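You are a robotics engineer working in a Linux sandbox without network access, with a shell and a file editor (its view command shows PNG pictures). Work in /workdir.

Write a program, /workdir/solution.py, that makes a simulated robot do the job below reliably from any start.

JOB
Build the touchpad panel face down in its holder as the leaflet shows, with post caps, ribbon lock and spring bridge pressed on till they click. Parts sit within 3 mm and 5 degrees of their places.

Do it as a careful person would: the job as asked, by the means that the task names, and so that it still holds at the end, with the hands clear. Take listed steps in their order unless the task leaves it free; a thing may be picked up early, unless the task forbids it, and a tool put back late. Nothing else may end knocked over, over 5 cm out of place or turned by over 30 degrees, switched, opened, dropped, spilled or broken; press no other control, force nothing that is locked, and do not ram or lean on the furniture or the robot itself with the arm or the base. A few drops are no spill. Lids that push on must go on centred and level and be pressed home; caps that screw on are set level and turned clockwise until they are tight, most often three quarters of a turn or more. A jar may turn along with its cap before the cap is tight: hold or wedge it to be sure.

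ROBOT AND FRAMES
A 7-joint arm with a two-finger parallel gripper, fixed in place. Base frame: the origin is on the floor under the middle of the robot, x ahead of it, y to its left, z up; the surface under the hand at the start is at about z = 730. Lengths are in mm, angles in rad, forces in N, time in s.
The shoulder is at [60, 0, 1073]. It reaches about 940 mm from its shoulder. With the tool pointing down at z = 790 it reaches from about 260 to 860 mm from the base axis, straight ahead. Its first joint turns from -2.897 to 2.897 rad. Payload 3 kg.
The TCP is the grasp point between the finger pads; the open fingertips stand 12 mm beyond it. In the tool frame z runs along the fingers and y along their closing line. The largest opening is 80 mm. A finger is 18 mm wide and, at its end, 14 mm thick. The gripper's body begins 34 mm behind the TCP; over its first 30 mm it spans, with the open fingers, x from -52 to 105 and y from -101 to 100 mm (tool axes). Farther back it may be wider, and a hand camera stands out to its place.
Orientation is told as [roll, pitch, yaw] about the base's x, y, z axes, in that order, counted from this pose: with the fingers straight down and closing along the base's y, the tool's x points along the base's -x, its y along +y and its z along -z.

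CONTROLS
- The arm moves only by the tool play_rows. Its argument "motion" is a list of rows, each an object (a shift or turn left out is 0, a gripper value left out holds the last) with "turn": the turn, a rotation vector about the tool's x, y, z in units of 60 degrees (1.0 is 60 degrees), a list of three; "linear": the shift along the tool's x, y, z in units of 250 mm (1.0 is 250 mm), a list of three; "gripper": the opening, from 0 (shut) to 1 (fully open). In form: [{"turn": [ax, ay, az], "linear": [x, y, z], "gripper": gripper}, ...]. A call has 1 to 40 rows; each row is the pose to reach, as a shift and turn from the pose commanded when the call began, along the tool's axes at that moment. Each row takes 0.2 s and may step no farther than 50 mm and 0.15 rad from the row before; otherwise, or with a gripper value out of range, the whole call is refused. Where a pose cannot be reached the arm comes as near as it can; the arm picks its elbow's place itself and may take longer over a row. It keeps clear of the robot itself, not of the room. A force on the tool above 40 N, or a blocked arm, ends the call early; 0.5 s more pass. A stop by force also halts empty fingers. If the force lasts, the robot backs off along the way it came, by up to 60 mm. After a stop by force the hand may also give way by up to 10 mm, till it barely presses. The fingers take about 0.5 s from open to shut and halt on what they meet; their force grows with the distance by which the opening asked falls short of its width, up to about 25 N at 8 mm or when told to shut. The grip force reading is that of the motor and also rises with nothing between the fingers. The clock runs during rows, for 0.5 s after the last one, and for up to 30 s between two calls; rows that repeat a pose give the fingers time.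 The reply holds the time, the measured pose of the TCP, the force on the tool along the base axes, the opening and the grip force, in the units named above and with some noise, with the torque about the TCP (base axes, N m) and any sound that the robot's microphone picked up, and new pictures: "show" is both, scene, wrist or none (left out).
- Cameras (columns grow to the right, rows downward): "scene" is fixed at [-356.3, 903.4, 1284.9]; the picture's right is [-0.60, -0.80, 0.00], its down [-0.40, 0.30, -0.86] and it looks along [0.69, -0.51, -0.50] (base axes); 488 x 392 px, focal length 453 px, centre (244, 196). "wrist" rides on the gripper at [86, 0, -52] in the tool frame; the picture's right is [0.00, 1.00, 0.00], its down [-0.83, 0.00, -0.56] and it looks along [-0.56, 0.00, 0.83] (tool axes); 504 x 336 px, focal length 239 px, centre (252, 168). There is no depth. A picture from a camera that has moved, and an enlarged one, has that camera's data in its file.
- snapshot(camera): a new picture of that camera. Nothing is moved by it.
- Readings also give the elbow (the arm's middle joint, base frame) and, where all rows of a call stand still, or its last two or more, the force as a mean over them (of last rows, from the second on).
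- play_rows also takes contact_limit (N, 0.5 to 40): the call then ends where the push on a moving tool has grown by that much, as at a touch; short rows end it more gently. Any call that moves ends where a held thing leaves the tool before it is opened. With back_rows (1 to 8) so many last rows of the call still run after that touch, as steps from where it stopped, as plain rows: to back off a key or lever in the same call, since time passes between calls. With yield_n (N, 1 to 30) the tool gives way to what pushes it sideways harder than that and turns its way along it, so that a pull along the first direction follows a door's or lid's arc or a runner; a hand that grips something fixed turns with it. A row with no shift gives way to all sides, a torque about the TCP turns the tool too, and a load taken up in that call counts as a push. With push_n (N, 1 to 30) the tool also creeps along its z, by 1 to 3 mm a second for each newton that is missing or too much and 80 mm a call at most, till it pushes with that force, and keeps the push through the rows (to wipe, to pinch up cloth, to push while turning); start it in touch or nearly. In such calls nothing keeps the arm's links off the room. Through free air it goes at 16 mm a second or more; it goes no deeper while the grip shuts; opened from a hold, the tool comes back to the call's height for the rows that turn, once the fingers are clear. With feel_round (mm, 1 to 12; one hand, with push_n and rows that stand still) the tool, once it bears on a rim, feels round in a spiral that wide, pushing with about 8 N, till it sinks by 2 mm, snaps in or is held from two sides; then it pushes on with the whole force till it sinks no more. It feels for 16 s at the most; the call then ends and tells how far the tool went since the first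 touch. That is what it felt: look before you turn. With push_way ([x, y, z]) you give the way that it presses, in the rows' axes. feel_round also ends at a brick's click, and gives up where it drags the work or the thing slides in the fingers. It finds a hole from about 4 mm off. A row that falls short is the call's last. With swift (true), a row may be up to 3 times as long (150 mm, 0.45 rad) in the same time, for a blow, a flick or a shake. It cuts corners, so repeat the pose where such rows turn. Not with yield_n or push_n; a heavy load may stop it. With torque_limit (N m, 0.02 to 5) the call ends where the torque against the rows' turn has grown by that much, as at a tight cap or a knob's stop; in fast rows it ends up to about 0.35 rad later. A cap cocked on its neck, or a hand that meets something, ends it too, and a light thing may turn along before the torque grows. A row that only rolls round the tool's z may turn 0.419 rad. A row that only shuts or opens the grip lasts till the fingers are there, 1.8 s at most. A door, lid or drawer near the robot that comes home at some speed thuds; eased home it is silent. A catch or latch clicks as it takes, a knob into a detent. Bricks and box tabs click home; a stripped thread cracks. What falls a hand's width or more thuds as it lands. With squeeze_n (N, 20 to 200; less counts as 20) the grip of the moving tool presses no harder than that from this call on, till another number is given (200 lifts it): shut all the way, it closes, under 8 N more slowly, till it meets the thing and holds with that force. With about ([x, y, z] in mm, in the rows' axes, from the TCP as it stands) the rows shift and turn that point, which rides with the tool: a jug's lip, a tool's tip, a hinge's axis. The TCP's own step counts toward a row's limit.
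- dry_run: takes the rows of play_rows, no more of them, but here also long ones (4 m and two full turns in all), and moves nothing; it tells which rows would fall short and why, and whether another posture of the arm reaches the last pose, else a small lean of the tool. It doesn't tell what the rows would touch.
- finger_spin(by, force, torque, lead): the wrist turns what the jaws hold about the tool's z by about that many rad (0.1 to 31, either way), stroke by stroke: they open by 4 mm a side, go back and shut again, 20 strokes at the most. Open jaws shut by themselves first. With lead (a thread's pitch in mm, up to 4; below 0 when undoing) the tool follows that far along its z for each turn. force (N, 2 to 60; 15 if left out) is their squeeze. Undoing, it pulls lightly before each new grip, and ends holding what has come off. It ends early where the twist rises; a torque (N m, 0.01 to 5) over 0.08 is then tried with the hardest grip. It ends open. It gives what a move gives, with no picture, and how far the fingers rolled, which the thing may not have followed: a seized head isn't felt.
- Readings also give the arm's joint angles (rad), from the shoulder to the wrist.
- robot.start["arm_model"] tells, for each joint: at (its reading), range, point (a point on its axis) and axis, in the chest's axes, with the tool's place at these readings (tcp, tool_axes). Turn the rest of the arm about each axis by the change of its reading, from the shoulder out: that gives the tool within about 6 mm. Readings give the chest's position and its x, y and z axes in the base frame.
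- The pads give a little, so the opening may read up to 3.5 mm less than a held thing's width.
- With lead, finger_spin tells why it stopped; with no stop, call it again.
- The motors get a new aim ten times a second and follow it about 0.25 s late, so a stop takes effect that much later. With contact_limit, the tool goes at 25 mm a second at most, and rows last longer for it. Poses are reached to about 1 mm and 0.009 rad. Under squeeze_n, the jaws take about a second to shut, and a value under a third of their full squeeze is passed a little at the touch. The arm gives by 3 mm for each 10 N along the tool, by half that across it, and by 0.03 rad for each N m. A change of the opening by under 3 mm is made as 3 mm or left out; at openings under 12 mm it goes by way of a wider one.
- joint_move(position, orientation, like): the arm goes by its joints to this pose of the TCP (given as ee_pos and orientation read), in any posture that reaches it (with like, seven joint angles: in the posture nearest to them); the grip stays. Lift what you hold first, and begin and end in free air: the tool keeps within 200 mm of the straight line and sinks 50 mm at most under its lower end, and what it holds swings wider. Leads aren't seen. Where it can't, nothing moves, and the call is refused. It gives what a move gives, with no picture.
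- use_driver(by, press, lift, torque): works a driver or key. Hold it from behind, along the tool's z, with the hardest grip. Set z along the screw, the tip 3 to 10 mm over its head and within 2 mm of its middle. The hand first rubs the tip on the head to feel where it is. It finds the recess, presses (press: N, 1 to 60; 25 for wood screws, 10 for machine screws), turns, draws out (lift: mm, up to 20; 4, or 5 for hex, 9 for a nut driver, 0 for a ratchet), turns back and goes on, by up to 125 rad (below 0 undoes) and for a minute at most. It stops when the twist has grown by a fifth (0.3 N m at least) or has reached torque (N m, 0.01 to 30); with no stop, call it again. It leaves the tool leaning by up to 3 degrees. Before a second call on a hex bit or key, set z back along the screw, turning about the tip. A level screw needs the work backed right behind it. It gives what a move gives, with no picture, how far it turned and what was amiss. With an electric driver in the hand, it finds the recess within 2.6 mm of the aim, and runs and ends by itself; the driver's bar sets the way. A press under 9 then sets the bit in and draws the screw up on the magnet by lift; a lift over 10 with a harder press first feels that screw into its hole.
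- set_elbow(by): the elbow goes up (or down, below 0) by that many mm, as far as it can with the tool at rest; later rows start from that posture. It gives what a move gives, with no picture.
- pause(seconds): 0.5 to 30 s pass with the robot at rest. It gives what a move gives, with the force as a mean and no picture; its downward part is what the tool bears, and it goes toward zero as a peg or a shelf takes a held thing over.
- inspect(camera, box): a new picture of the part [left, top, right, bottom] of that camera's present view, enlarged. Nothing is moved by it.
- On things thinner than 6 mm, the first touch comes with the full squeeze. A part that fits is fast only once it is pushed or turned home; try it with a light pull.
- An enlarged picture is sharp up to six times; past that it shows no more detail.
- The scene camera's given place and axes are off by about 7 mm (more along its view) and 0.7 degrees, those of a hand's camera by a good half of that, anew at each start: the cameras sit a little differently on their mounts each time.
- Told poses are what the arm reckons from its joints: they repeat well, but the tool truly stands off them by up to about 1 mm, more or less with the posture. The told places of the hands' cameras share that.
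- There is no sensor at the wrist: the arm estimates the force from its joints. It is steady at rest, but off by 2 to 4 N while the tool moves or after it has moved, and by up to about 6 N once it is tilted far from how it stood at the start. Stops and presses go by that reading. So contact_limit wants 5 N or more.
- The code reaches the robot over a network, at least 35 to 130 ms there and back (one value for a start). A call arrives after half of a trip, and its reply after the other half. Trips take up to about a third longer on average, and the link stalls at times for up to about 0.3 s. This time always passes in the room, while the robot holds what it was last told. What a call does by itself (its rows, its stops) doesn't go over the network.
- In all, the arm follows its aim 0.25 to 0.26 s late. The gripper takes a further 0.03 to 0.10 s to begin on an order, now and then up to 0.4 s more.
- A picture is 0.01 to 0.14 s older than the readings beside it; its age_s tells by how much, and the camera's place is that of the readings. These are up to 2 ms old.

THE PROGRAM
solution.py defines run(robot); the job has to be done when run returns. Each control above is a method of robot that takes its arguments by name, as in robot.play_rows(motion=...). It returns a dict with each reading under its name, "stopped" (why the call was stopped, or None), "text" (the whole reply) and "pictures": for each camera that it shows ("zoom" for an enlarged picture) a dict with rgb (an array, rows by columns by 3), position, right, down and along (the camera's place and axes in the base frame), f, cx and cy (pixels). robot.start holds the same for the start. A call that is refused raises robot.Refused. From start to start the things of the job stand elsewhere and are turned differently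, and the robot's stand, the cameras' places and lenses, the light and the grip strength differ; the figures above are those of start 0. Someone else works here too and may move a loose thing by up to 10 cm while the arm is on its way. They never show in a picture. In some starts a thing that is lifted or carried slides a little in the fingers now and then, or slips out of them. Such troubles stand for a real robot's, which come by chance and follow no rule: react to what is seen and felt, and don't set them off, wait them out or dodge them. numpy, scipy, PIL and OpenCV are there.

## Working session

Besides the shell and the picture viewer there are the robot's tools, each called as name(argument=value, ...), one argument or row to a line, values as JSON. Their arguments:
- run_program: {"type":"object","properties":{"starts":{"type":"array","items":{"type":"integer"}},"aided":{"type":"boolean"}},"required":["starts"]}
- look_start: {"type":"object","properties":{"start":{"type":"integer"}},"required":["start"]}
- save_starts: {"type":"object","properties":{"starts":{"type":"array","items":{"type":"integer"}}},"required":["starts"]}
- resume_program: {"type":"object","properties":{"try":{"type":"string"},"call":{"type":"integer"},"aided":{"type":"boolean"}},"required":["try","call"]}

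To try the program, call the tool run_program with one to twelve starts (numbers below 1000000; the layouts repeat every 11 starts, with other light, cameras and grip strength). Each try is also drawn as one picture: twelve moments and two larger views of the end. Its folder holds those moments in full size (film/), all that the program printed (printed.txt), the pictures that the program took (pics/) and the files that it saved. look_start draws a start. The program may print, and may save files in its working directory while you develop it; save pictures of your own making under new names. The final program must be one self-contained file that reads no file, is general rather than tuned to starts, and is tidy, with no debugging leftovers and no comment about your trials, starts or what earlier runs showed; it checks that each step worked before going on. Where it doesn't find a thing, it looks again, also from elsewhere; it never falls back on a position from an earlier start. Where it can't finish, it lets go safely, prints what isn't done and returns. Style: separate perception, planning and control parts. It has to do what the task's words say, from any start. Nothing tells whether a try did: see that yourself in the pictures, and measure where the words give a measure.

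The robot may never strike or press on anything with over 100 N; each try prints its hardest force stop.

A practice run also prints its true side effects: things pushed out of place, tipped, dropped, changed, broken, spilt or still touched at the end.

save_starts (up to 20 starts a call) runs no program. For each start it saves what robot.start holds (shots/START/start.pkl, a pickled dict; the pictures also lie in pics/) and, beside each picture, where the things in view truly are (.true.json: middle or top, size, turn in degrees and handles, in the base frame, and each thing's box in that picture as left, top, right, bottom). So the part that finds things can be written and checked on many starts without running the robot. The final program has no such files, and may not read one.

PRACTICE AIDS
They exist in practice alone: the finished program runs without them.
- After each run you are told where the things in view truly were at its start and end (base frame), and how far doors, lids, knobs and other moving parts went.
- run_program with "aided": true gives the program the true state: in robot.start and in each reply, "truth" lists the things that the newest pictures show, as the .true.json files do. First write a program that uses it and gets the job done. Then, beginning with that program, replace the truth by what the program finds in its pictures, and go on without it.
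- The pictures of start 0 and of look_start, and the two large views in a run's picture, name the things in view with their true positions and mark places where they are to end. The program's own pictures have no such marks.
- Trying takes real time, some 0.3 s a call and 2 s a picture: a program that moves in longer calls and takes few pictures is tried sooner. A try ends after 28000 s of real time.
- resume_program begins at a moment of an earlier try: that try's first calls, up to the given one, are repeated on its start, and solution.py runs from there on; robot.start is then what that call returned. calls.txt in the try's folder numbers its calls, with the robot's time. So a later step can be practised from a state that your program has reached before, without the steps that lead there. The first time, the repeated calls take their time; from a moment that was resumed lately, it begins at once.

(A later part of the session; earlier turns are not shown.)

```bash
cd /workdir; wc -l src/*.py; cat dev/build.sh; cat src/h_task.py
```

```text
   89 src/a_geometry.py
  148 src/b_shapes.py
  169 src/c_parts.py
  250 src/d_vision.py
  284 src/e_finder.py
  217 src/f_planning.py
   90 src/g_control.py
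  345 src/h_task.py
 1592 total
#!/bin/bash
# usage: build.sh [extra files appended]  -> solution.py ; always refreshes dev/sol.py (no extras)
cd /workdir
cat src/*.py > dev/sol.py
cat src/*.py "$@" > solution.py
python3 -m py_compile solution.py


# ---------------------------------------------------------------------------
# The job
# ---------------------------------------------------------------------------

ROUGH_TABLE_Z = 730.0


class Lost(Failure):
    """A part is not where it should be."""


class Assembler:
    """Finds its way round the table, then fits the parts one by one."""
    SURVEY = [(260, -20, 0), (260, -200, 0), (0, -200, 0), (-260, -200, 0), (-260, -20, 0)]
    FURTHER_SURVEY = [(0, -50, 0), (380, -100, -0.6), (380, 60, 0.3), (130, 20, -1.2), (-130, 20, 1.2),
                      (-380, 60, -0.3), (-380, -100, 0.6), (-130, -130, 0), (130, -130, 0)]
    ATTEMPTS = 5

    def __init__(self, robot):
        self.arm = Arm(robot)
        self.kinematics = Kinematics(robot.start)
        self.world = self.planner = None
        self.steps = list(STEPS)
        self.holding = None

    # Getting about

    def travel(self, target):
        """Goes to the target by a clear route, with whatever the hand holds."""
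        arm = self.arm
        load = NO_LOAD if self.holding is None else apply(self.holding.pose, self.holding.kind.shape.skin)
        for via, joints in self.planner.route(arm.joints, target, arm.opening, self.world.obstacles(), load):
            arm.swing(via, joints)
            dbg('swing', arm.reply['time_s'], arm.reply['stopped'], np.round(arm.joints - joints, 2).tolist() if np.abs(arm.joints - joints).max() > .1 else '')  #DBG
            self.check_hold()
            if arm.reply["stopped"]:
                raise Failure("the arm was stopped on its way")

    def look_from(self, target):
        self.travel(target)
        self.arm.settle()
        return self.arm.look()

    def lookout(self, position, turn=0.0):
        """A pose high over the table from which the camera looks outward."""
        bearing, radius = self.kinematics.bearing(position), max(self.kinematics.distance(position), 370)
        place = self.kinematics.shoulder[:2] + radius * np.array([np.cos(bearing), np.sin(bearing)])
        return tool_pose((*place, ROUGH_TABLE_Z + (260 if radius < 520 else 225)), bearing + turn)

    # Finding things

    def find_frame(self):
        """Leaves the hand over the frame. Gives the frame's pose and a picture of it."""
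        arm, shoulder = self.arm, self.kinematics.shoulder
        glances = [arm.look_from_scene, arm.look]
        for bearing in (None, None, 0.0, 0.6, 1.2, -0.5):
            if bearing is not None:
                target = self.lookout(shoulder + [np.cos(bearing), np.sin(bearing), 0])
                arm.swing(target, self.kinematics.solve(target))
            picture = glances.pop(0)() if glances else arm.look()
            score, frame = spot_frame(picture, ROUGH_TABLE_Z, (400, 150), 650)
            if frame is None:
                continue
            target = self.lookout(frame[:3, 3] - 190 * unit((frame[:3, 3] - shoulder) * [1, 1, 0]))
            arm.swing(target, self.kinematics.solve(target))
            arm.settle()
            picture = arm.look()
            score, frame = spot_frame(picture, ROUGH_TABLE_Z, frame[:2, 3], 200)
            if frame is not None:
                frame = fit(picture, FRAME, frame, (4, 4, 0.5, 0.002, 0.002, 0.04), [picture.hand]).pose
                seen = fit(picture, FRAME, frame, LOOSE, [picture.hand])
                dbg('frame', round(score, 2), round(seen.support, 2))  #DBG
                if seen.support > 0.5:
                    return level_pose(*frame[:3, 3], yaw_of(frame)), picture
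        raise Failure("the frame was not found")

    def get_bearings(self):
        """Finds the frame and the leaflet, and measures how the camera sits on the hand."""
        arm = self.arm
        frame, overview = self.find_frame()
        world = self.world = World(frame, table_tone(overview, frame))
        world.chart(overview)
        self.planner = Planner(self.kinematics, world, arm.mount)
        tag('cal')  #DBG
        views = []
        for x, y, yaw in ((35, 0, np.pi), (0, 10, np.pi / 2), (-35, 0, 0), (0, -10, -np.pi / 2)):
            views.append(self.look_from(world.bench @ tool_pose((x, y, 100), yaw)))
        arm.grip(25)
        finger_views = [views[-1], arm.look(arm.pose[:3, 3])]
        arm.grip(80)
        arm.mount, world.frame = calibrate(views, finger_views, arm.mount, frame)
        self.planner = Planner(self.kinematics, world, arm.mount)
        dbg('mount', twist_of(arm.mount), 'frame', twist_of(world.frame), [round(fit(p, FRAME, world.frame, ON_LEVEL, [p.hand]).support, 2) for p in views])  #DBG

    def survey(self):
        """Looks over the table till all parts that are still needed have been found."""
        world = self.world
        wanted = Counter(SPACER if kind is SPRING else kind for kind, _ in self.steps)
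        pictures = []
        tag('survey')  #DBG
        for views in (self.SURVEY, self.FURTHER_SURVEY):
            for x, y, turn in views:
                try:
                    pictures.append(self.look_from(self.lookout(apply(world.bench, (x, y, 0)), turn)))
                except NoWay:
                    continue
                world.chart(pictures[-1])
            if world.leaflet is not None:
                world.leaflet = fit_leaflet(pictures, shifted(world.leaflet, (0, 0, world.table_z - world.leaflet[2, 3])))
                dbg('leaflet', twist_of(inverse(world.bench) @ world.leaflet), world.seen_low, world.seen_high)  #DBG
            if world.take_stock(pictures, wanted):
                return

    def candidates(self, kind):
        """The loose parts that may be of this kind, nearest first."""
        loose = sorted(self.world.loose, key=lambda item: gap(item.pose, self.arm.pose))
        found = [item for item in loose if item.kind is kind]
        return found or [item for item in loose if {item.kind, kind} == {SPACER, SPRING}]

    def examine(self, item):
        """Looks at the item from near by and brings it up to date. Tells whether it was as expected."""
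        arm, world = self.arm, self.world
        tag(item.kind.name + ' table')  #DBG
        arm.settle()
        seen = None
        if item.kind.size.max() < 80:
            seen = world.find_again(arm.look(apply(item.pose, 8 * UP), 56 if item.kind.size.max() < 50 else 84), item, 16)
        if seen is None:
            seen = world.find_again(arm.look(), item, 130)
        if seen is None:
            seen = world.find_again(self.look_from(self.lookout(self.planner.raised(item.pose, 0, 100)[:3, 3])), item, 150)
        if seen is None:
            raise Lost(f"the {item.kind.name} is gone")
        change = inverse(item.pose) @ seen.pose
        expected = seen.kind is item.kind and norm(change[:2, 3]) < 8 and gap(arm.pose, item.pose) < 130 and arm.pose[2, 3] < world.table_z + 150
        if item.kind.turns == 2 and abs(yaw_of(change)) > np.pi / 2:
            seen.pose = seen.pose @ level_pose(0, 0, 0, np.pi)
        expected &= abs(yaw_of(inverse(item.pose) @ seen.pose)) < 0.15
        dbg('examined', seen.kind.name, twist_of(inverse(item.pose) @ seen.pose), expected, err(seen))  #DBG
        item.kind, item.pose = seen.kind, seen.pose
        return expected

    # Handling parts

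    def check_hold(self):
        if self.holding is not None and self.arm.opening < self.holding.kind.grip.width - 4.5:
            name, self.holding = self.holding.kind.name, None
            dbg('DROPPED', name, self.arm.reply['stopped'], self.arm.pose[:3, 3])  #DBG
            raise Lost(f"the {name} slipped out of the fingers")

    def take(self, item, grasp):
        """Comes down on the item and shuts the fingers on it."""
        arm, kind = self.arm, item.kind
        target = item.pose @ grasp.tool
        arm.move(target @ pose((0, 0, kind.grip.tips - kind.height - 6)), opening=grasp.opening)
        arm.move(target, step=5, contact_limit=10)
        miss = twist_of(inverse(target) @ arm.pose)
        if norm(miss[:3]) < 4:
            arm.grip(0)
        dbg('take', arm.reply['time_s'], miss, arm.opening, arm.reply['grasp_force'], arm.reply['stopped'])  #DBG
        if norm(miss[:3]) >= 4 or not kind.grip.width - 4.5 < arm.opening < grasp.opening - 5:
            arm.grip(grasp.opening)
            arm.move(target @ APPROACH, step=15)
            raise Failure(f"the {kind.name} could not be gripped")
        miss *= [1, 0, 1, 0, 1, 0]
        self.world.loose.remove(item)
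        self.holding = Item(kind, inverse(pose(miss[:3], miss[3:])) @ grasp.held)

    def let_go(self, retreat):
        """Opens the fingers a little and draws the hand back along them."""
        self.holding = None
        self.arm.grip(min(self.arm.opening + RELEASE + 1, 80))
        self.arm.move(self.arm.pose @ pose((0, 0, -retreat)), step=15)

    def bring_near(self, item, grasp, place):
        """Moves a part that is awkward to get at to a better place on the table."""
        arm = self.arm
        self.take(item, grasp)
        arm.shift(3 * UP, rest=0)
        arm.move(arm.pose @ pose((0, 0, -45)), step=12)
        self.check_hold()
        target = place @ inverse(self.holding.pose)
        self.travel(shifted(target, 35 * UP))
        arm.move(shifted(target, 8 * UP), step=15, rest=0)
        arm.move(shifted(target, -1 * UP), step=3, contact_limit=7)
        self.check_hold()
        self.let_go(60)
        self.world.loose.append(Item(item.kind, place))

    def fetch(self, kind, seat):
        """Picks up a part of this kind. Gives its pose on the seat."""
        planner = self.planner
        for _ in range(10):
            items = self.candidates(kind)
            if not items:
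                raise Lost(f"no {kind.name} was found")
            item, plan = next(((item, plan) for item in items if (plan := planner.to_seat(item, seat))), (items[0], None))
            grasp = plan[0] if plan else planner.any_grasp(item)
            if grasp is None:
                raise Failure(f"the {kind.name} cannot be reached")
            dbg('fetch', item.kind.name, getattr(grasp, 'dbg', ''), apply(inverse(self.world.bench), item.pose[:3, 3]).round())  #DBG
            self.travel(item.pose @ grasp.tool @ pose((0, 0, -100 if kind.size.max() > 150 else -65)))
            if not self.examine(item) or item.kind is not kind:
                continue
            if plan:
                self.take(item, grasp)
                return plan[1]
            place = planner.resting_place(item, grasp, seat)
            if place is None:
                raise Failure(f"there is no room to set down the {kind.name}")
            self.bring_near(item, grasp, place)
        raise Failure(f"the {kind.name} could not be picked up")

    def look_at_held(self):
        """A picture of the part in the hand, and a fit of its pose."""
        arm, kind = self.arm, self.holding.kind
        picture = arm.look(apply(arm.pose, 12 * UP), 70) if kind.size.max() < 50 else arm.look()
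        seen = fit(picture, kind.shape, arm.pose @ self.holding.pose, (0.7, 0.4, 2, 0.01, 0.03, 0.01), [picture.hand], arm.pose)
        dbg('held', twist_of(inverse(arm.pose) @ seen.pose @ inverse(self.holding.pose)), round(seen.support, 2), seen.count, err(Item(kind, arm.pose @ self.holding.pose), arm.pose))  #DBG
        return picture, seen

    def height_over(self, goal):
        return (self.arm.pose @ self.holding.pose)[2, 3] - goal[2, 3]

    def carry(self, goal):
        """Brings the held part over its seat and lines it up by sight. Gives the seat as seen there."""
        arm, world, kind = self.arm, self.world, self.holding.kind
        tag(kind.name + ' gripped')  #DBG
        _, before = self.look_at_held()
        before.pose = inverse(arm.pose) @ before.pose
        level = world.frame[2, 3] + 12 + max([34] + [item.pose[2, 3] + item.kind.height - world.frame[2, 3] for item in world.built])
        arm.shift((level - world.table_z) * UP, step=15)
        self.check_hold()
        self.travel(shifted(goal, (level - goal[2, 3]) * UP) @ inverse(self.holding.pose))
        arm.move(shifted(goal, (kind.entry + 7) * UP) @ inverse(self.holding.pose), step=12)
        self.check_hold()
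        tag(kind.name + ' hand')  #DBG
        picture, after = self.look_at_held()
        if min(before.support, after.support) > 0.5 and kind is not SPRING:
            if kind.size.max() > 100:
                self.holding.pose = inverse(arm.pose) @ after.pose
            else:
                self.holding.pose = inverse(arm.pose) @ after.pose @ inverse(before.pose) @ self.holding.pose
        blockers = [picture.hand, (kind.shape, arm.pose @ self.holding.pose)] + [item.solid for item in world.built]
        seen = fit(picture, FRAME, world.frame, (0.6, 0.6, 0.15, 0.001, 0.001, 0.002), blockers)
        dbg('local frame', twist_of(inverse(world.frame) @ seen.pose), round(seen.support, 2), seen.count)  #DBG
        if seen.support > 0.5 and seen.count > 40:
            goal = seen.pose @ inverse(world.frame) @ goal
        if not kind.turns:
            goal = level_pose(*goal[:3, 3], yaw_of(arm.pose @ self.holding.pose))
        hover = shifted(goal, (kind.entry + 3) * UP) @ inverse(self.holding.pose)
        arm.move(hover)
        arm.trim(hover, self.holding.pose[:3, 3])
        self.check_hold()
        say(self, 'hover', goal)  #DBG
        return goal

    def lower(self, goal):
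        """Goes down till the held part bears on something. Gives its height over the seat."""
        self.arm.shift(-(self.height_over(goal) + 3) * UP, step=2.5, rest=1, contact_limit=7)
        self.check_hold()
        say(self, 'lower', goal)  #DBG
        return self.height_over(goal)

    def ease(self, force):
        """Takes the push off again: the arm has given way to it."""
        self.arm.shift(0.27 * force * UP, step=4, rest=0)

    def insert(self, goal):
        """Sets the held part on its seat and presses it home if it clicks."""
        arm, kind = self.arm, self.holding.kind
        near_enough = min(kind.entry - 1.6, 5)
        if self.lower(goal) > near_enough:
            arm.push(10, 4, feel_round=3)
            self.check_hold()
            say(self, 'feel', goal)  #DBG
            snapped = arm.heard_snap()
            sunk = self.height_over(goal) <= near_enough + 0.6
            self.ease(10)
            if snapped:
                return
            if not sunk:
                raise Failure(f"the {kind.name} does not go into its place")
        if kind.clicks and not arm.heard_snap():
            for force in (27, 30):
                arm.push(force, 8)
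                self.check_hold()
                say(self, 'push', goal)  #DBG
                if arm.heard_snap():
                    self.ease(force)
                    return
            self.ease(30)
            raise Failure(f"the {kind.name} does not click")

    def verify(self, kind, goal):
        """Looks whether the part sits in its place."""
        tag(kind.name + ' placed')  #DBG
        picture = self.arm.look(apply(goal, 8 * UP), 84) if kind.size.max() < 50 else self.arm.look()
        spread = (1, 1, 1, 0.01, 0.01, 0.01 if kind.turns else 1e-4)
        seen = fit(picture, kind.shape, goal, spread, [picture.hand] + [item.solid for item in self.world.built])
        dbg('placed', twist_of(inverse(goal) @ seen.pose), round(seen.support, 2), seen.count, err(Item(kind, goal)))  #DBG

    def install(self, kind, seat):
        goal = self.fetch(kind, self.world.frame @ pose(seat))
        for attempt in range(3):
            goal = self.carry(goal) if attempt == 0 else goal
            try:
                self.insert(goal)
            except Lost:
                raise
            except Failure as failure:
                print(failure)
            break
        self.let_go(55)
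        self.arm.grip(60)
        self.verify(kind, goal)
        self.world.built.append(Item(kind, goal))

    def assemble(self):
        self.get_bearings()
        self.survey()
        while self.steps:
            kind, seat = self.steps[0]
            dbg('STEP', kind.name, seat, self.arm.reply['time_s'])  #DBG
            for attempt in range(2):
                try:
                    self.install(kind, seat)
                    break
                except Lost as failure:
                    print(failure)
                    after_loss(self)  #DBG
                    self.arm.shift(40 * UP, opening=80)
                    self.survey()
                except Failure as failure:
                    print(failure)
            self.steps.pop(0)


def run(robot):
    assembler = Assembler(robot)
    assembler.assemble()
    assembler.arm.shift(80 * UP, opening=80)
    finish(assembler)  #DBG
```

```bash
cd /workdir; cat src/a_geometry.py src/b_shapes.py src/c_parts.py
```

```text
"""Assembles the touchpad panel in its holder, in the order of the leaflet.

Lengths are in mm, angles in rad and forces in N. Poses are 4 x 4 matrices in
the base frame unless their name says otherwise.
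"""
import re
from collections import Counter
from dataclasses import dataclass, field
from functools import cached_property, lru_cache
from itertools import product

import cv2
import numpy as np
from scipy.optimize import least_squares
from scipy.spatial.transform import Rotation


class Failure(Exception):
    """A step could not be done."""


# ---------------------------------------------------------------------------
# Geometry
# ---------------------------------------------------------------------------

FINGERS_DOWN = np.diag([-1.0, 1.0, -1.0, 1.0])


def pose(position=(0, 0, 0), turn=(0, 0, 0)):
    """The pose with this position and rotation vector."""
    matrix = np.eye(4)
    matrix[:3, :3] = Rotation.from_rotvec(turn).as_matrix()
    matrix[:3, 3] = position
    return matrix


def level_pose(x, y, z, yaw=0.0):
    return pose((x, y, z), (0, 0, yaw))


def tool_pose(position, yaw, lean=0.0):
    """Fingers down, turned by yaw, their tips leaning toward the yaw's direction."""
    return pose(position, (0, 0, yaw)) @ pose(turn=(0, -lean, 0)) @ FINGERS_DOWN


def inverse(matrix):
    return np.linalg.inv(matrix)


def apply(matrix, points):
    return np.asarray(points, float) @ matrix[:3, :3].T + matrix[:3, 3]


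def shifted(matrix, by):
    return pose(by) @ matrix


def turn_of(matrix):
    return Rotation.from_matrix(matrix[:3, :3]).as_rotvec()


def yaw_of(matrix):
    """The turn about the vertical, taken from the y axis."""
    return np.arctan2(-matrix[0, 1], matrix[1, 1])


def tilt_of(matrix):
    return np.arccos(np.clip(matrix[2, 2], -1, 1))


def wrap(angle, low=-np.pi):
    return (angle - low) % (2 * np.pi) + low


def norm(vector, axis=None):
    return np.linalg.norm(vector, axis=axis)


def gap(a, b):
    """The level distance between two poses."""
    return norm(a[:2, 3] - b[:2, 3])


def blend(a, b, share):
    """The pose that lies this share of the straight way from a to b."""
    result = a @ pose(turn=share * turn_of(inverse(a) @ b))
    result[:3, 3] = a[:3, 3] + share * (b[:3, 3] - a[:3, 3])
    return result


# ---------------------------------------------------------------------------
# Shapes: the edges and solids of things, with z up from their foot
# ---------------------------------------------------------------------------

UP = np.array([0.0, 0.0, 1.0])


@dataclass
class Outline:
    """A level rectangle, or a circle where only one size is given."""
    x: float
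    y: float
    length: float
    width: float = None

    def corners(self, z, inset=0.0):
        if self.width is None:
            angles = np.linspace(0, 2 * np.pi, 32, endpoint=False)
            plan = (self.length / 2 - inset) * np.c_[np.cos(angles), np.sin(angles)]
        else:
            half = np.array([self.length, self.width]) / 2 - inset
            plan = half * [[-1, -1], [1, -1], [1, 1], [-1, 1]]
        return np.c_[plan + [self.x, self.y], np.full(len(plan), z)]

    def border(self, z, step, inset=0.0):
        """Points all round, at most about a step apart."""
        corners = self.corners(z, inset)
        if self.width is None:
            return corners[::2 if self.length < 40 else 1]
        return np.vstack([np.linspace(a, b, int(norm(b - a) / step) + 1, endpoint=False)
                          for a, b in zip(corners, np.roll(corners, -1, 0))])


@dataclass
class Shape:
    """An edge row holds a point, its tangent, the normals of the two faces that
    meet there and whether it shows also when both of them are in view. A solid
    row holds the lowest and the highest corner and whether it is round."""
    edges: np.ndarray = field(default_factory=lambda: np.zeros((0, 13)))
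    solids: np.ndarray = field(default_factory=lambda: np.zeros((0, 7)))

    def __add__(self, other):
        return Shape(np.vstack([self.edges, other.edges]), np.vstack([self.solids, other.solids]))

    def moved(self, x=0.0, y=0.0, z=0.0):
        return Shape(self.edges + np.r_[x, y, z, np.zeros(10)], self.solids + [x, y, z, x, y, z, 0])

    def bulk(self):
        """The solids alone: they hide other edges but show none of their own."""
        return Shape(solids=self.solids)

    @cached_property
    def core(self):
        """The solids less their bevelled tops: what hides the shape's own edges."""
        solids = self.solids.copy()
        solids[:, 5] = np.maximum(solids[:, 5] - 1.6, solids[:, 2] + 0.5)
        return solids

    @cached_property
    def rims(self):
        """For each solid, points along the rims of its bottom and its top."""
        return [np.vstack([outline.border(z, 20) for z in (low, high)]) for outline, low, high in self.prisms()]

    @cached_property
    def skin(self):
        """Points all over the faces of the solids."""
        points = []
        for outline, low, high in self.prisms():
            points += [outline.border(z, 8) for z in np.linspace(low, high, int((high - low) / 12) + 2)]
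            points += [outline.border(z, 8, inset) for z in (low, high)
                       for inset in np.arange(7, min(outline.length, outline.width or np.inf) / 2, 8)]
        return np.vstack(points)

    def prisms(self):
        for low, high, is_round in zip(self.solids[:, :3], self.solids[:, 3:6], self.solids[:, 6]):
            yield Outline(*(low + high)[:2] / 2, *(high - low)[:1 if is_round else 2]), low[2], high[2]


def distance(points, shape, place, most=60.0):
    """How near the points come to the shape's solids: below 0 inside them, and no more than most."""
    points = apply(inverse(place), points)
    low, high = shape.solids[:, :3], shape.solids[:, 3:6]
    points = points[np.all((points > low.min(0) - most) & (points < high.max(0) + most), axis=1)]
    offsets = np.abs(points[:, None] - (low + high) / 2)
    is_round = shape.solids[:, 6] > 0
    offsets[:, is_round, 0] = norm(offsets[:, is_round, :2], 2)
    offsets[:, is_round, 1] = 0
    excess = offsets - (high - low) / 2
    return np.min(norm(np.maximum(excess, 0), 2) + np.minimum(excess.max(2), 0), initial=most)


def unit(vectors):
    return vectors / np.linalg.norm(vectors, axis=-1, keepdims=True)


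def line(start, end, face_a, face_b, marked, step):
    count = int(np.clip(round(norm(end - start) / step), 1, 70))
    shares = (np.arange(count)[:, None] + 1.0) / (count + 1)
    rest = np.r_[unit(end - start), face_a, face_b, marked]
    return np.c_[start + shares * (end - start), np.tile(rest, (count, 1))]


def loft(outline, profile, marked=(), hollow=False, step=3.0):
    """The edges of a body with a profile of (inset, z) pairs. The rings whose
    numbers are marked show as creases too."""
    rings = [outline.corners(z, inset) for inset, z in profile]
    outward = np.cross(unit(np.roll(rings[0], -1, 0) - rings[0]), UP) * (-1 if hollow else 1)
    faces = [np.tile(-UP, (len(outward), 1))]
    for (inset_a, z_a), (inset_b, z_b) in zip(profile, profile[1:]):
        faces.append(unit(outward * (z_b - z_a) + UP * (inset_b - inset_a) * (-1 if hollow else 1)))
    faces.append(np.tile(UP, (len(outward), 1)))
    rows = []
    for k, ring in enumerate(rings):
        for i, corner in enumerate(ring):
            rows.append(line(corner, ring[(i + 1) % len(ring)], faces[k][i], faces[k + 1][i], k in marked, step))
            if k and not hollow and corner[2] - rings[k - 1][i, 2] > 4:
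                rows.append(line(rings[k - 1][i], corner, faces[k][i - 1], faces[k][i], False, min(step, 2)))
    return Shape(edges=np.vstack(rows))


def body(outline, low, high, bevel=0.0, foot_bevel=0.0, crease=False, step=3.0):
    profile = [(0, low + foot_bevel), (0, high - bevel)]
    if foot_bevel:
        profile.insert(0, (foot_bevel, low))
    if bevel:
        profile.append((bevel, high))
    shape = loft(outline, profile, [len(profile) - 1] if crease else [], step=step)
    shape.solids = np.r_[outline.corners(low).min(0), outline.corners(high).max(0), outline.width is None][None]
    return shape


def hole(outline, low, high, step=3.0):
    return loft(outline, [(0, low), (0, high)], hollow=True, step=step)


def mark(outline, z, step=3.0):
    """A change of colour on a level face."""
    ring = outline.corners(z)
    return Shape(edges=np.vstack([line(a, b, UP, UP, True, step) for a, b in zip(ring, np.roll(ring, -1, 0))]))


def thinned(shape, keep_every):
    return Shape(shape.edges[::keep_every], shape.solids)


def together(shapes):
    return sum(shapes, Shape())

# ---------------------------------------------------------------------------
# The kit: what its parts look like, where they are gripped and where they go
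# ---------------------------------------------------------------------------

HOLDER_HEIGHT = 6.0
POSTS = [(x, y) for x in (-121, 49) for y in (-43, 43)]

WINDOWS = together(hole(Outline(*window), 0.6, 3.6) for window in ((-96, 0, 21.3, 61.3), (-20, 0, 97.3, 61.3), (99, 0, 36.3, 66.3)))
RIM = together(body(Outline(*wall), 0, 12.6).bulk() for wall in (
    (0, -56.75, 270, 2.5), (0, 56.75, 270, 2.5), (-133.75, 0, 2.5, 116), (133.75, 0, 2.5, 116)))


def post(x, y, low, high):
    outline = Outline(x, y, 5)
    return thinned(loft(outline, [(0, low), (0, high - 2.5), (1, high)]), 2) + body(outline, low, high).bulk()


def panel(top):
    """A thin sheet with a hole for each post."""
    outline = Outline(0, 0, 186, 104)
    return (body(outline, 0, top).bulk() + mark(outline, top)
            + together(thinned(mark(Outline(x, y, 6), top), 3) for x in (-85, 85) for y in (-43, 43)))


FRAME = (WINDOWS + RIM + mark(Outline(0, 0, 270.5, 116.5), 12.6, step=4)
         + together(post(x, y, 5, 34) for x, y in POSTS)
         + together(post(99, y, 14, 24.5) + body(Outline(99, y, 10), 3, 14).bulk() for y in (-46, 46)))
HOLDER = (body(Outline(0, 0, 302, 150), -HOLDER_HEIGHT, 0) + body(Outline(0, 0, 284, 130), 0, 6)).bulk()

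# The leaflet's sheet, in axes at the middle of its foot, and the room that it takes with its stand.
LEAFLET_WIDTH, LEAFLET_LENGTH, LEAFLET_LEAN = 420.0, 297.0, np.radians(30)
SHEET_PLACE = pose((0, 0, 4), (np.pi / 2 - LEAFLET_LEAN, 0, 0))
SHEET = body(Outline(0, LEAFLET_LENGTH / 2, LEAFLET_WIDTH, LEAFLET_LENGTH), -4, 0, step=6)
STAND = together(body(Outline(0, (y + 190) / 2, 350, 190 - y), 0, 1.6 * y).bulk() for y in range(10, 150, 20))

# Colours, as ranges of warmth, greenness and lightness against the table top.
BARE = ((-0.12, 0.10), (-0.07, 0.07), (-0.8, 0.35))
WHITE = ((0.15, 0.55), (-0.12, 0.06), (0.12, 9))
METAL = ((0.15, 0.55), (-0.12, 0.06), (-0.4, 9))
GREY = ((0.08, 0.55), (-0.12, 0.05), (-0.9, 0.40))
BLACK = ((0.10, 0.65), (-0.15, 0.12), (-9, -0.05))
AMBER = ((0.28, 9), (-0.10, 0.5), (-0.6, 9))
OCHRE = ((0.50, 1.3), (0.00, 0.25), (-0.6, 9))
RED = ((0.45, 9), (-9, -0.16), (-1.2, 0.5))
BLUE = ((-9, -0.08), (-0.3, -0.03), (-1.0, 0.6))
GREEN = ((-0.4, 0.6), (0.10, 9), (-9, 0.2))


@dataclass
class Grip:
    """The block that a part is held by. The fingers close over its width, at this turn from the
    part's x axis and at x on it, with their tips at this height."""
    width: float
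    length: float
    tips: float
    turn: float = 0.0
    x: float = 0.0


@dataclass(eq=False)
class Kind:
    """A kind of part.

    turns: in how many ways it fits its seat, 0 for a round one.
    entry: the height over its seat at which it first meets its guides.
    tell: a patch (outline, height, colour) that only one of its two ends has.
    """
    name: str
    shape: Shape
    colour: tuple
    turns: int
    grip: Grip
    entry: float
    clicks: bool = False
    tell: tuple = None

    @property
    def height(self):
        return self.shape.solids[:, 5].max()

    @property
    def size(self):
        return 2 * np.abs(self.shape.solids[:, :6].reshape(-1, 3)[:, :2]).max(0)


TOUCHPAD = Kind(
    "touchpad",
    body(Outline(0, 0, 106, 70), 3, 5) + body(Outline(0, 0, 96, 60), 0, 3).bulk()
    + body(Outline(46, 0, 4, 22), 5, 17).bulk() + thinned(body(Outline(46, 0, 7, 26), 17, 31, bevel=1.0), 2)
    + together(thinned(mark(Outline(x, y, 9), 5), 5) for x in (-40, -20, 0, 20) for y in (-20, 0, 20)),
    WHITE, turns=1, grip=Grip(7, 26, 16, x=46), entry=3, tell=(Outline(46, 0, 4, 20), 25, GREEN))
LENS = Kind(
    "display lens",
    body(Outline(0, 0, 25.5, 65.3), 3.5, 13.7, crease=True, step=2) + body(Outline(0, 0, 20, 60), 0, 3.5).bulk(),
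    AMBER, turns=2, grip=Grip(26, 66, 6.5), entry=3)
PLATE = Kind(
    "backing plate",
    panel(1.2) + mark(Outline(-60, 0, 30, 70), 1.2) + mark(Outline(62, 0, 12, 30), 1.2)
    + body(Outline(0, 0, 47, 27), 1.2, 13).bulk(),
    METAL, turns=1, grip=Grip(27, 47, 4, turn=np.pi / 2), entry=27, tell=(Outline(-60, 0, 22, 56), 1, BARE))
SPACER = Kind(
    "grey spacer",
    body(Outline(0, 0, 12), 0, 16, bevel=0.5, foot_bevel=0.5, crease=True) + mark(Outline(0, 0, 7), 16),
    GREY, turns=0, grip=Grip(12, 12, 7), entry=25)
BOARD = Kind(
    "circuit board",
    panel(1.2) + body(Outline(62, 0, 15.2, 32.8), 1.2, 5.2, crease=True)
    + body(Outline(0, 0, 31.4, 27), 1.2, 24) + body(Outline(0, 0, 18, 31), 1.2, 24.4).bulk(),
    OCHRE, turns=1, grip=Grip(32, 31, 10), entry=9, tell=(Outline(62, 0, 12, 29), 5.5, WHITE))
CAP = Kind(
    "post cap",
    body(Outline(0, 0, 14), 0, 12, bevel=1.5, foot_bevel=0.3, crease=True),
    RED, turns=0, grip=Grip(14, 14, 2.5), entry=6.4, clicks=True)
LOCK = Kind(
    "ribbon lock",
    body(Outline(0, 0, 19.6, 37.4), 0, 13.6, crease=True, step=1.5),
    BLUE, turns=2, grip=Grip(20, 38, 5), entry=4, clicks=True)
BUTTON = Kind(
    "door button",
    body(Outline(0, 0, 41.8, 71.8), 3, 5, step=2) + body(Outline(0, 0, 35, 65), 0, 3).bulk()
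    + body(Outline(0, 0, 27.9, 41.6), 5, 13.7) + thinned(body(Outline(0, 0, 8), 13.7, 24.5, bevel=1.5), 2),
    WHITE, turns=2, grip=Grip(28, 42, 6.5), entry=3)
SPRING = Kind(
    "button spring",
    body(Outline(0, 0, 12.6), 0, 16, crease=True) + mark(Outline(0, 0, 10.2), 16),
    GREY, turns=0, grip=Grip(13, 13, 4), entry=10)
BRIDGE = Kind(
    "spring bridge",
    body(Outline(0, 0, 21.6, 103.8), 16, 20, bevel=0.5) + body(Outline(0, 0, 21.6, 38.8), 20, 26, bevel=0.5)
    + together(body(Outline(0, y, 21.3, 12), 0, 16) for y in (-46, 46)),
    BLACK, turns=2, grip=Grip(22, 104, 13), entry=9, clicks=True)

# The leaflet's steps: each part with its seat in the frame's axes.
STEPS = ([(TOUCHPAD, (-20, 0, 0.7)), (LENS, (-96, 0, 0)), (PLATE, (-36, 0, 7))]
         + [(SPACER, (x, y, 9)) for x, y in POSTS]
         + [(BOARD, (-36, 0, 25))]
         + [(CAP, (x, y, 27.6)) for x, y in POSTS]
         + [(LOCK, (26, 0, 27)), (BUTTON, (99, 0, 0)), (SPRING, (99, 0, 15)), (BRIDGE, (99, 0, 16))])


@lru_cache
def fingers(opening):
    """The two fingers in the tool's frame."""
    shape = Shape()
    for side in (-1, 1):
        shape += body(Outline(0, side * (opening / 2 + 7), 18, 14), -5.2, 11).bulk()
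        for back in range(0, 30, 5):
            middle = side * (opening / 2 + 12.8 + 0.7 * back)
            shape += body(Outline(0, middle, 19, 11), -10.2 - back, -5.2 - back).bulk()
    return shape


def hand_body(mount):
    """The gripper's body with the camera, and the wrist, in the tool's frame."""
    x, y, z = mount[:3, 3]
    return together(body(outline, low, high).bulk() for outline, low, high in (
        (Outline(0, 0, 46, 206), -105, -33), (Outline(-41, 0, 24, 36), -90, -44), (Outline(50, 0, 56, 20), -95, -60),
        (Outline(x, y, 42, 34), z - 30, z + 12), (Outline(0, 0, 106), -250, -105), (Outline(0, -62, 70, 70), -148, -105)))


def finger_marks(opening):
    """The outlines of the finger pads that the wrist camera sees."""
    rows = []
    for side in (-1, 1):
        for start, end in (((9, 9.2, -4.5), (9, 9.2, 9)), ((9, 1.5, 10.2), (9, 12, 10.2)), ((-8.5, 1.5, -5), (-8.5, 6, -5))):
            start, end = ((np.array(point) + [0, opening / 2, 0]) * [1, side, 1] for point in (start, end))
            rows.append(line(start, end, -UP, -UP, True, 1.0))
    return Shape(edges=np.vstack(rows))
```

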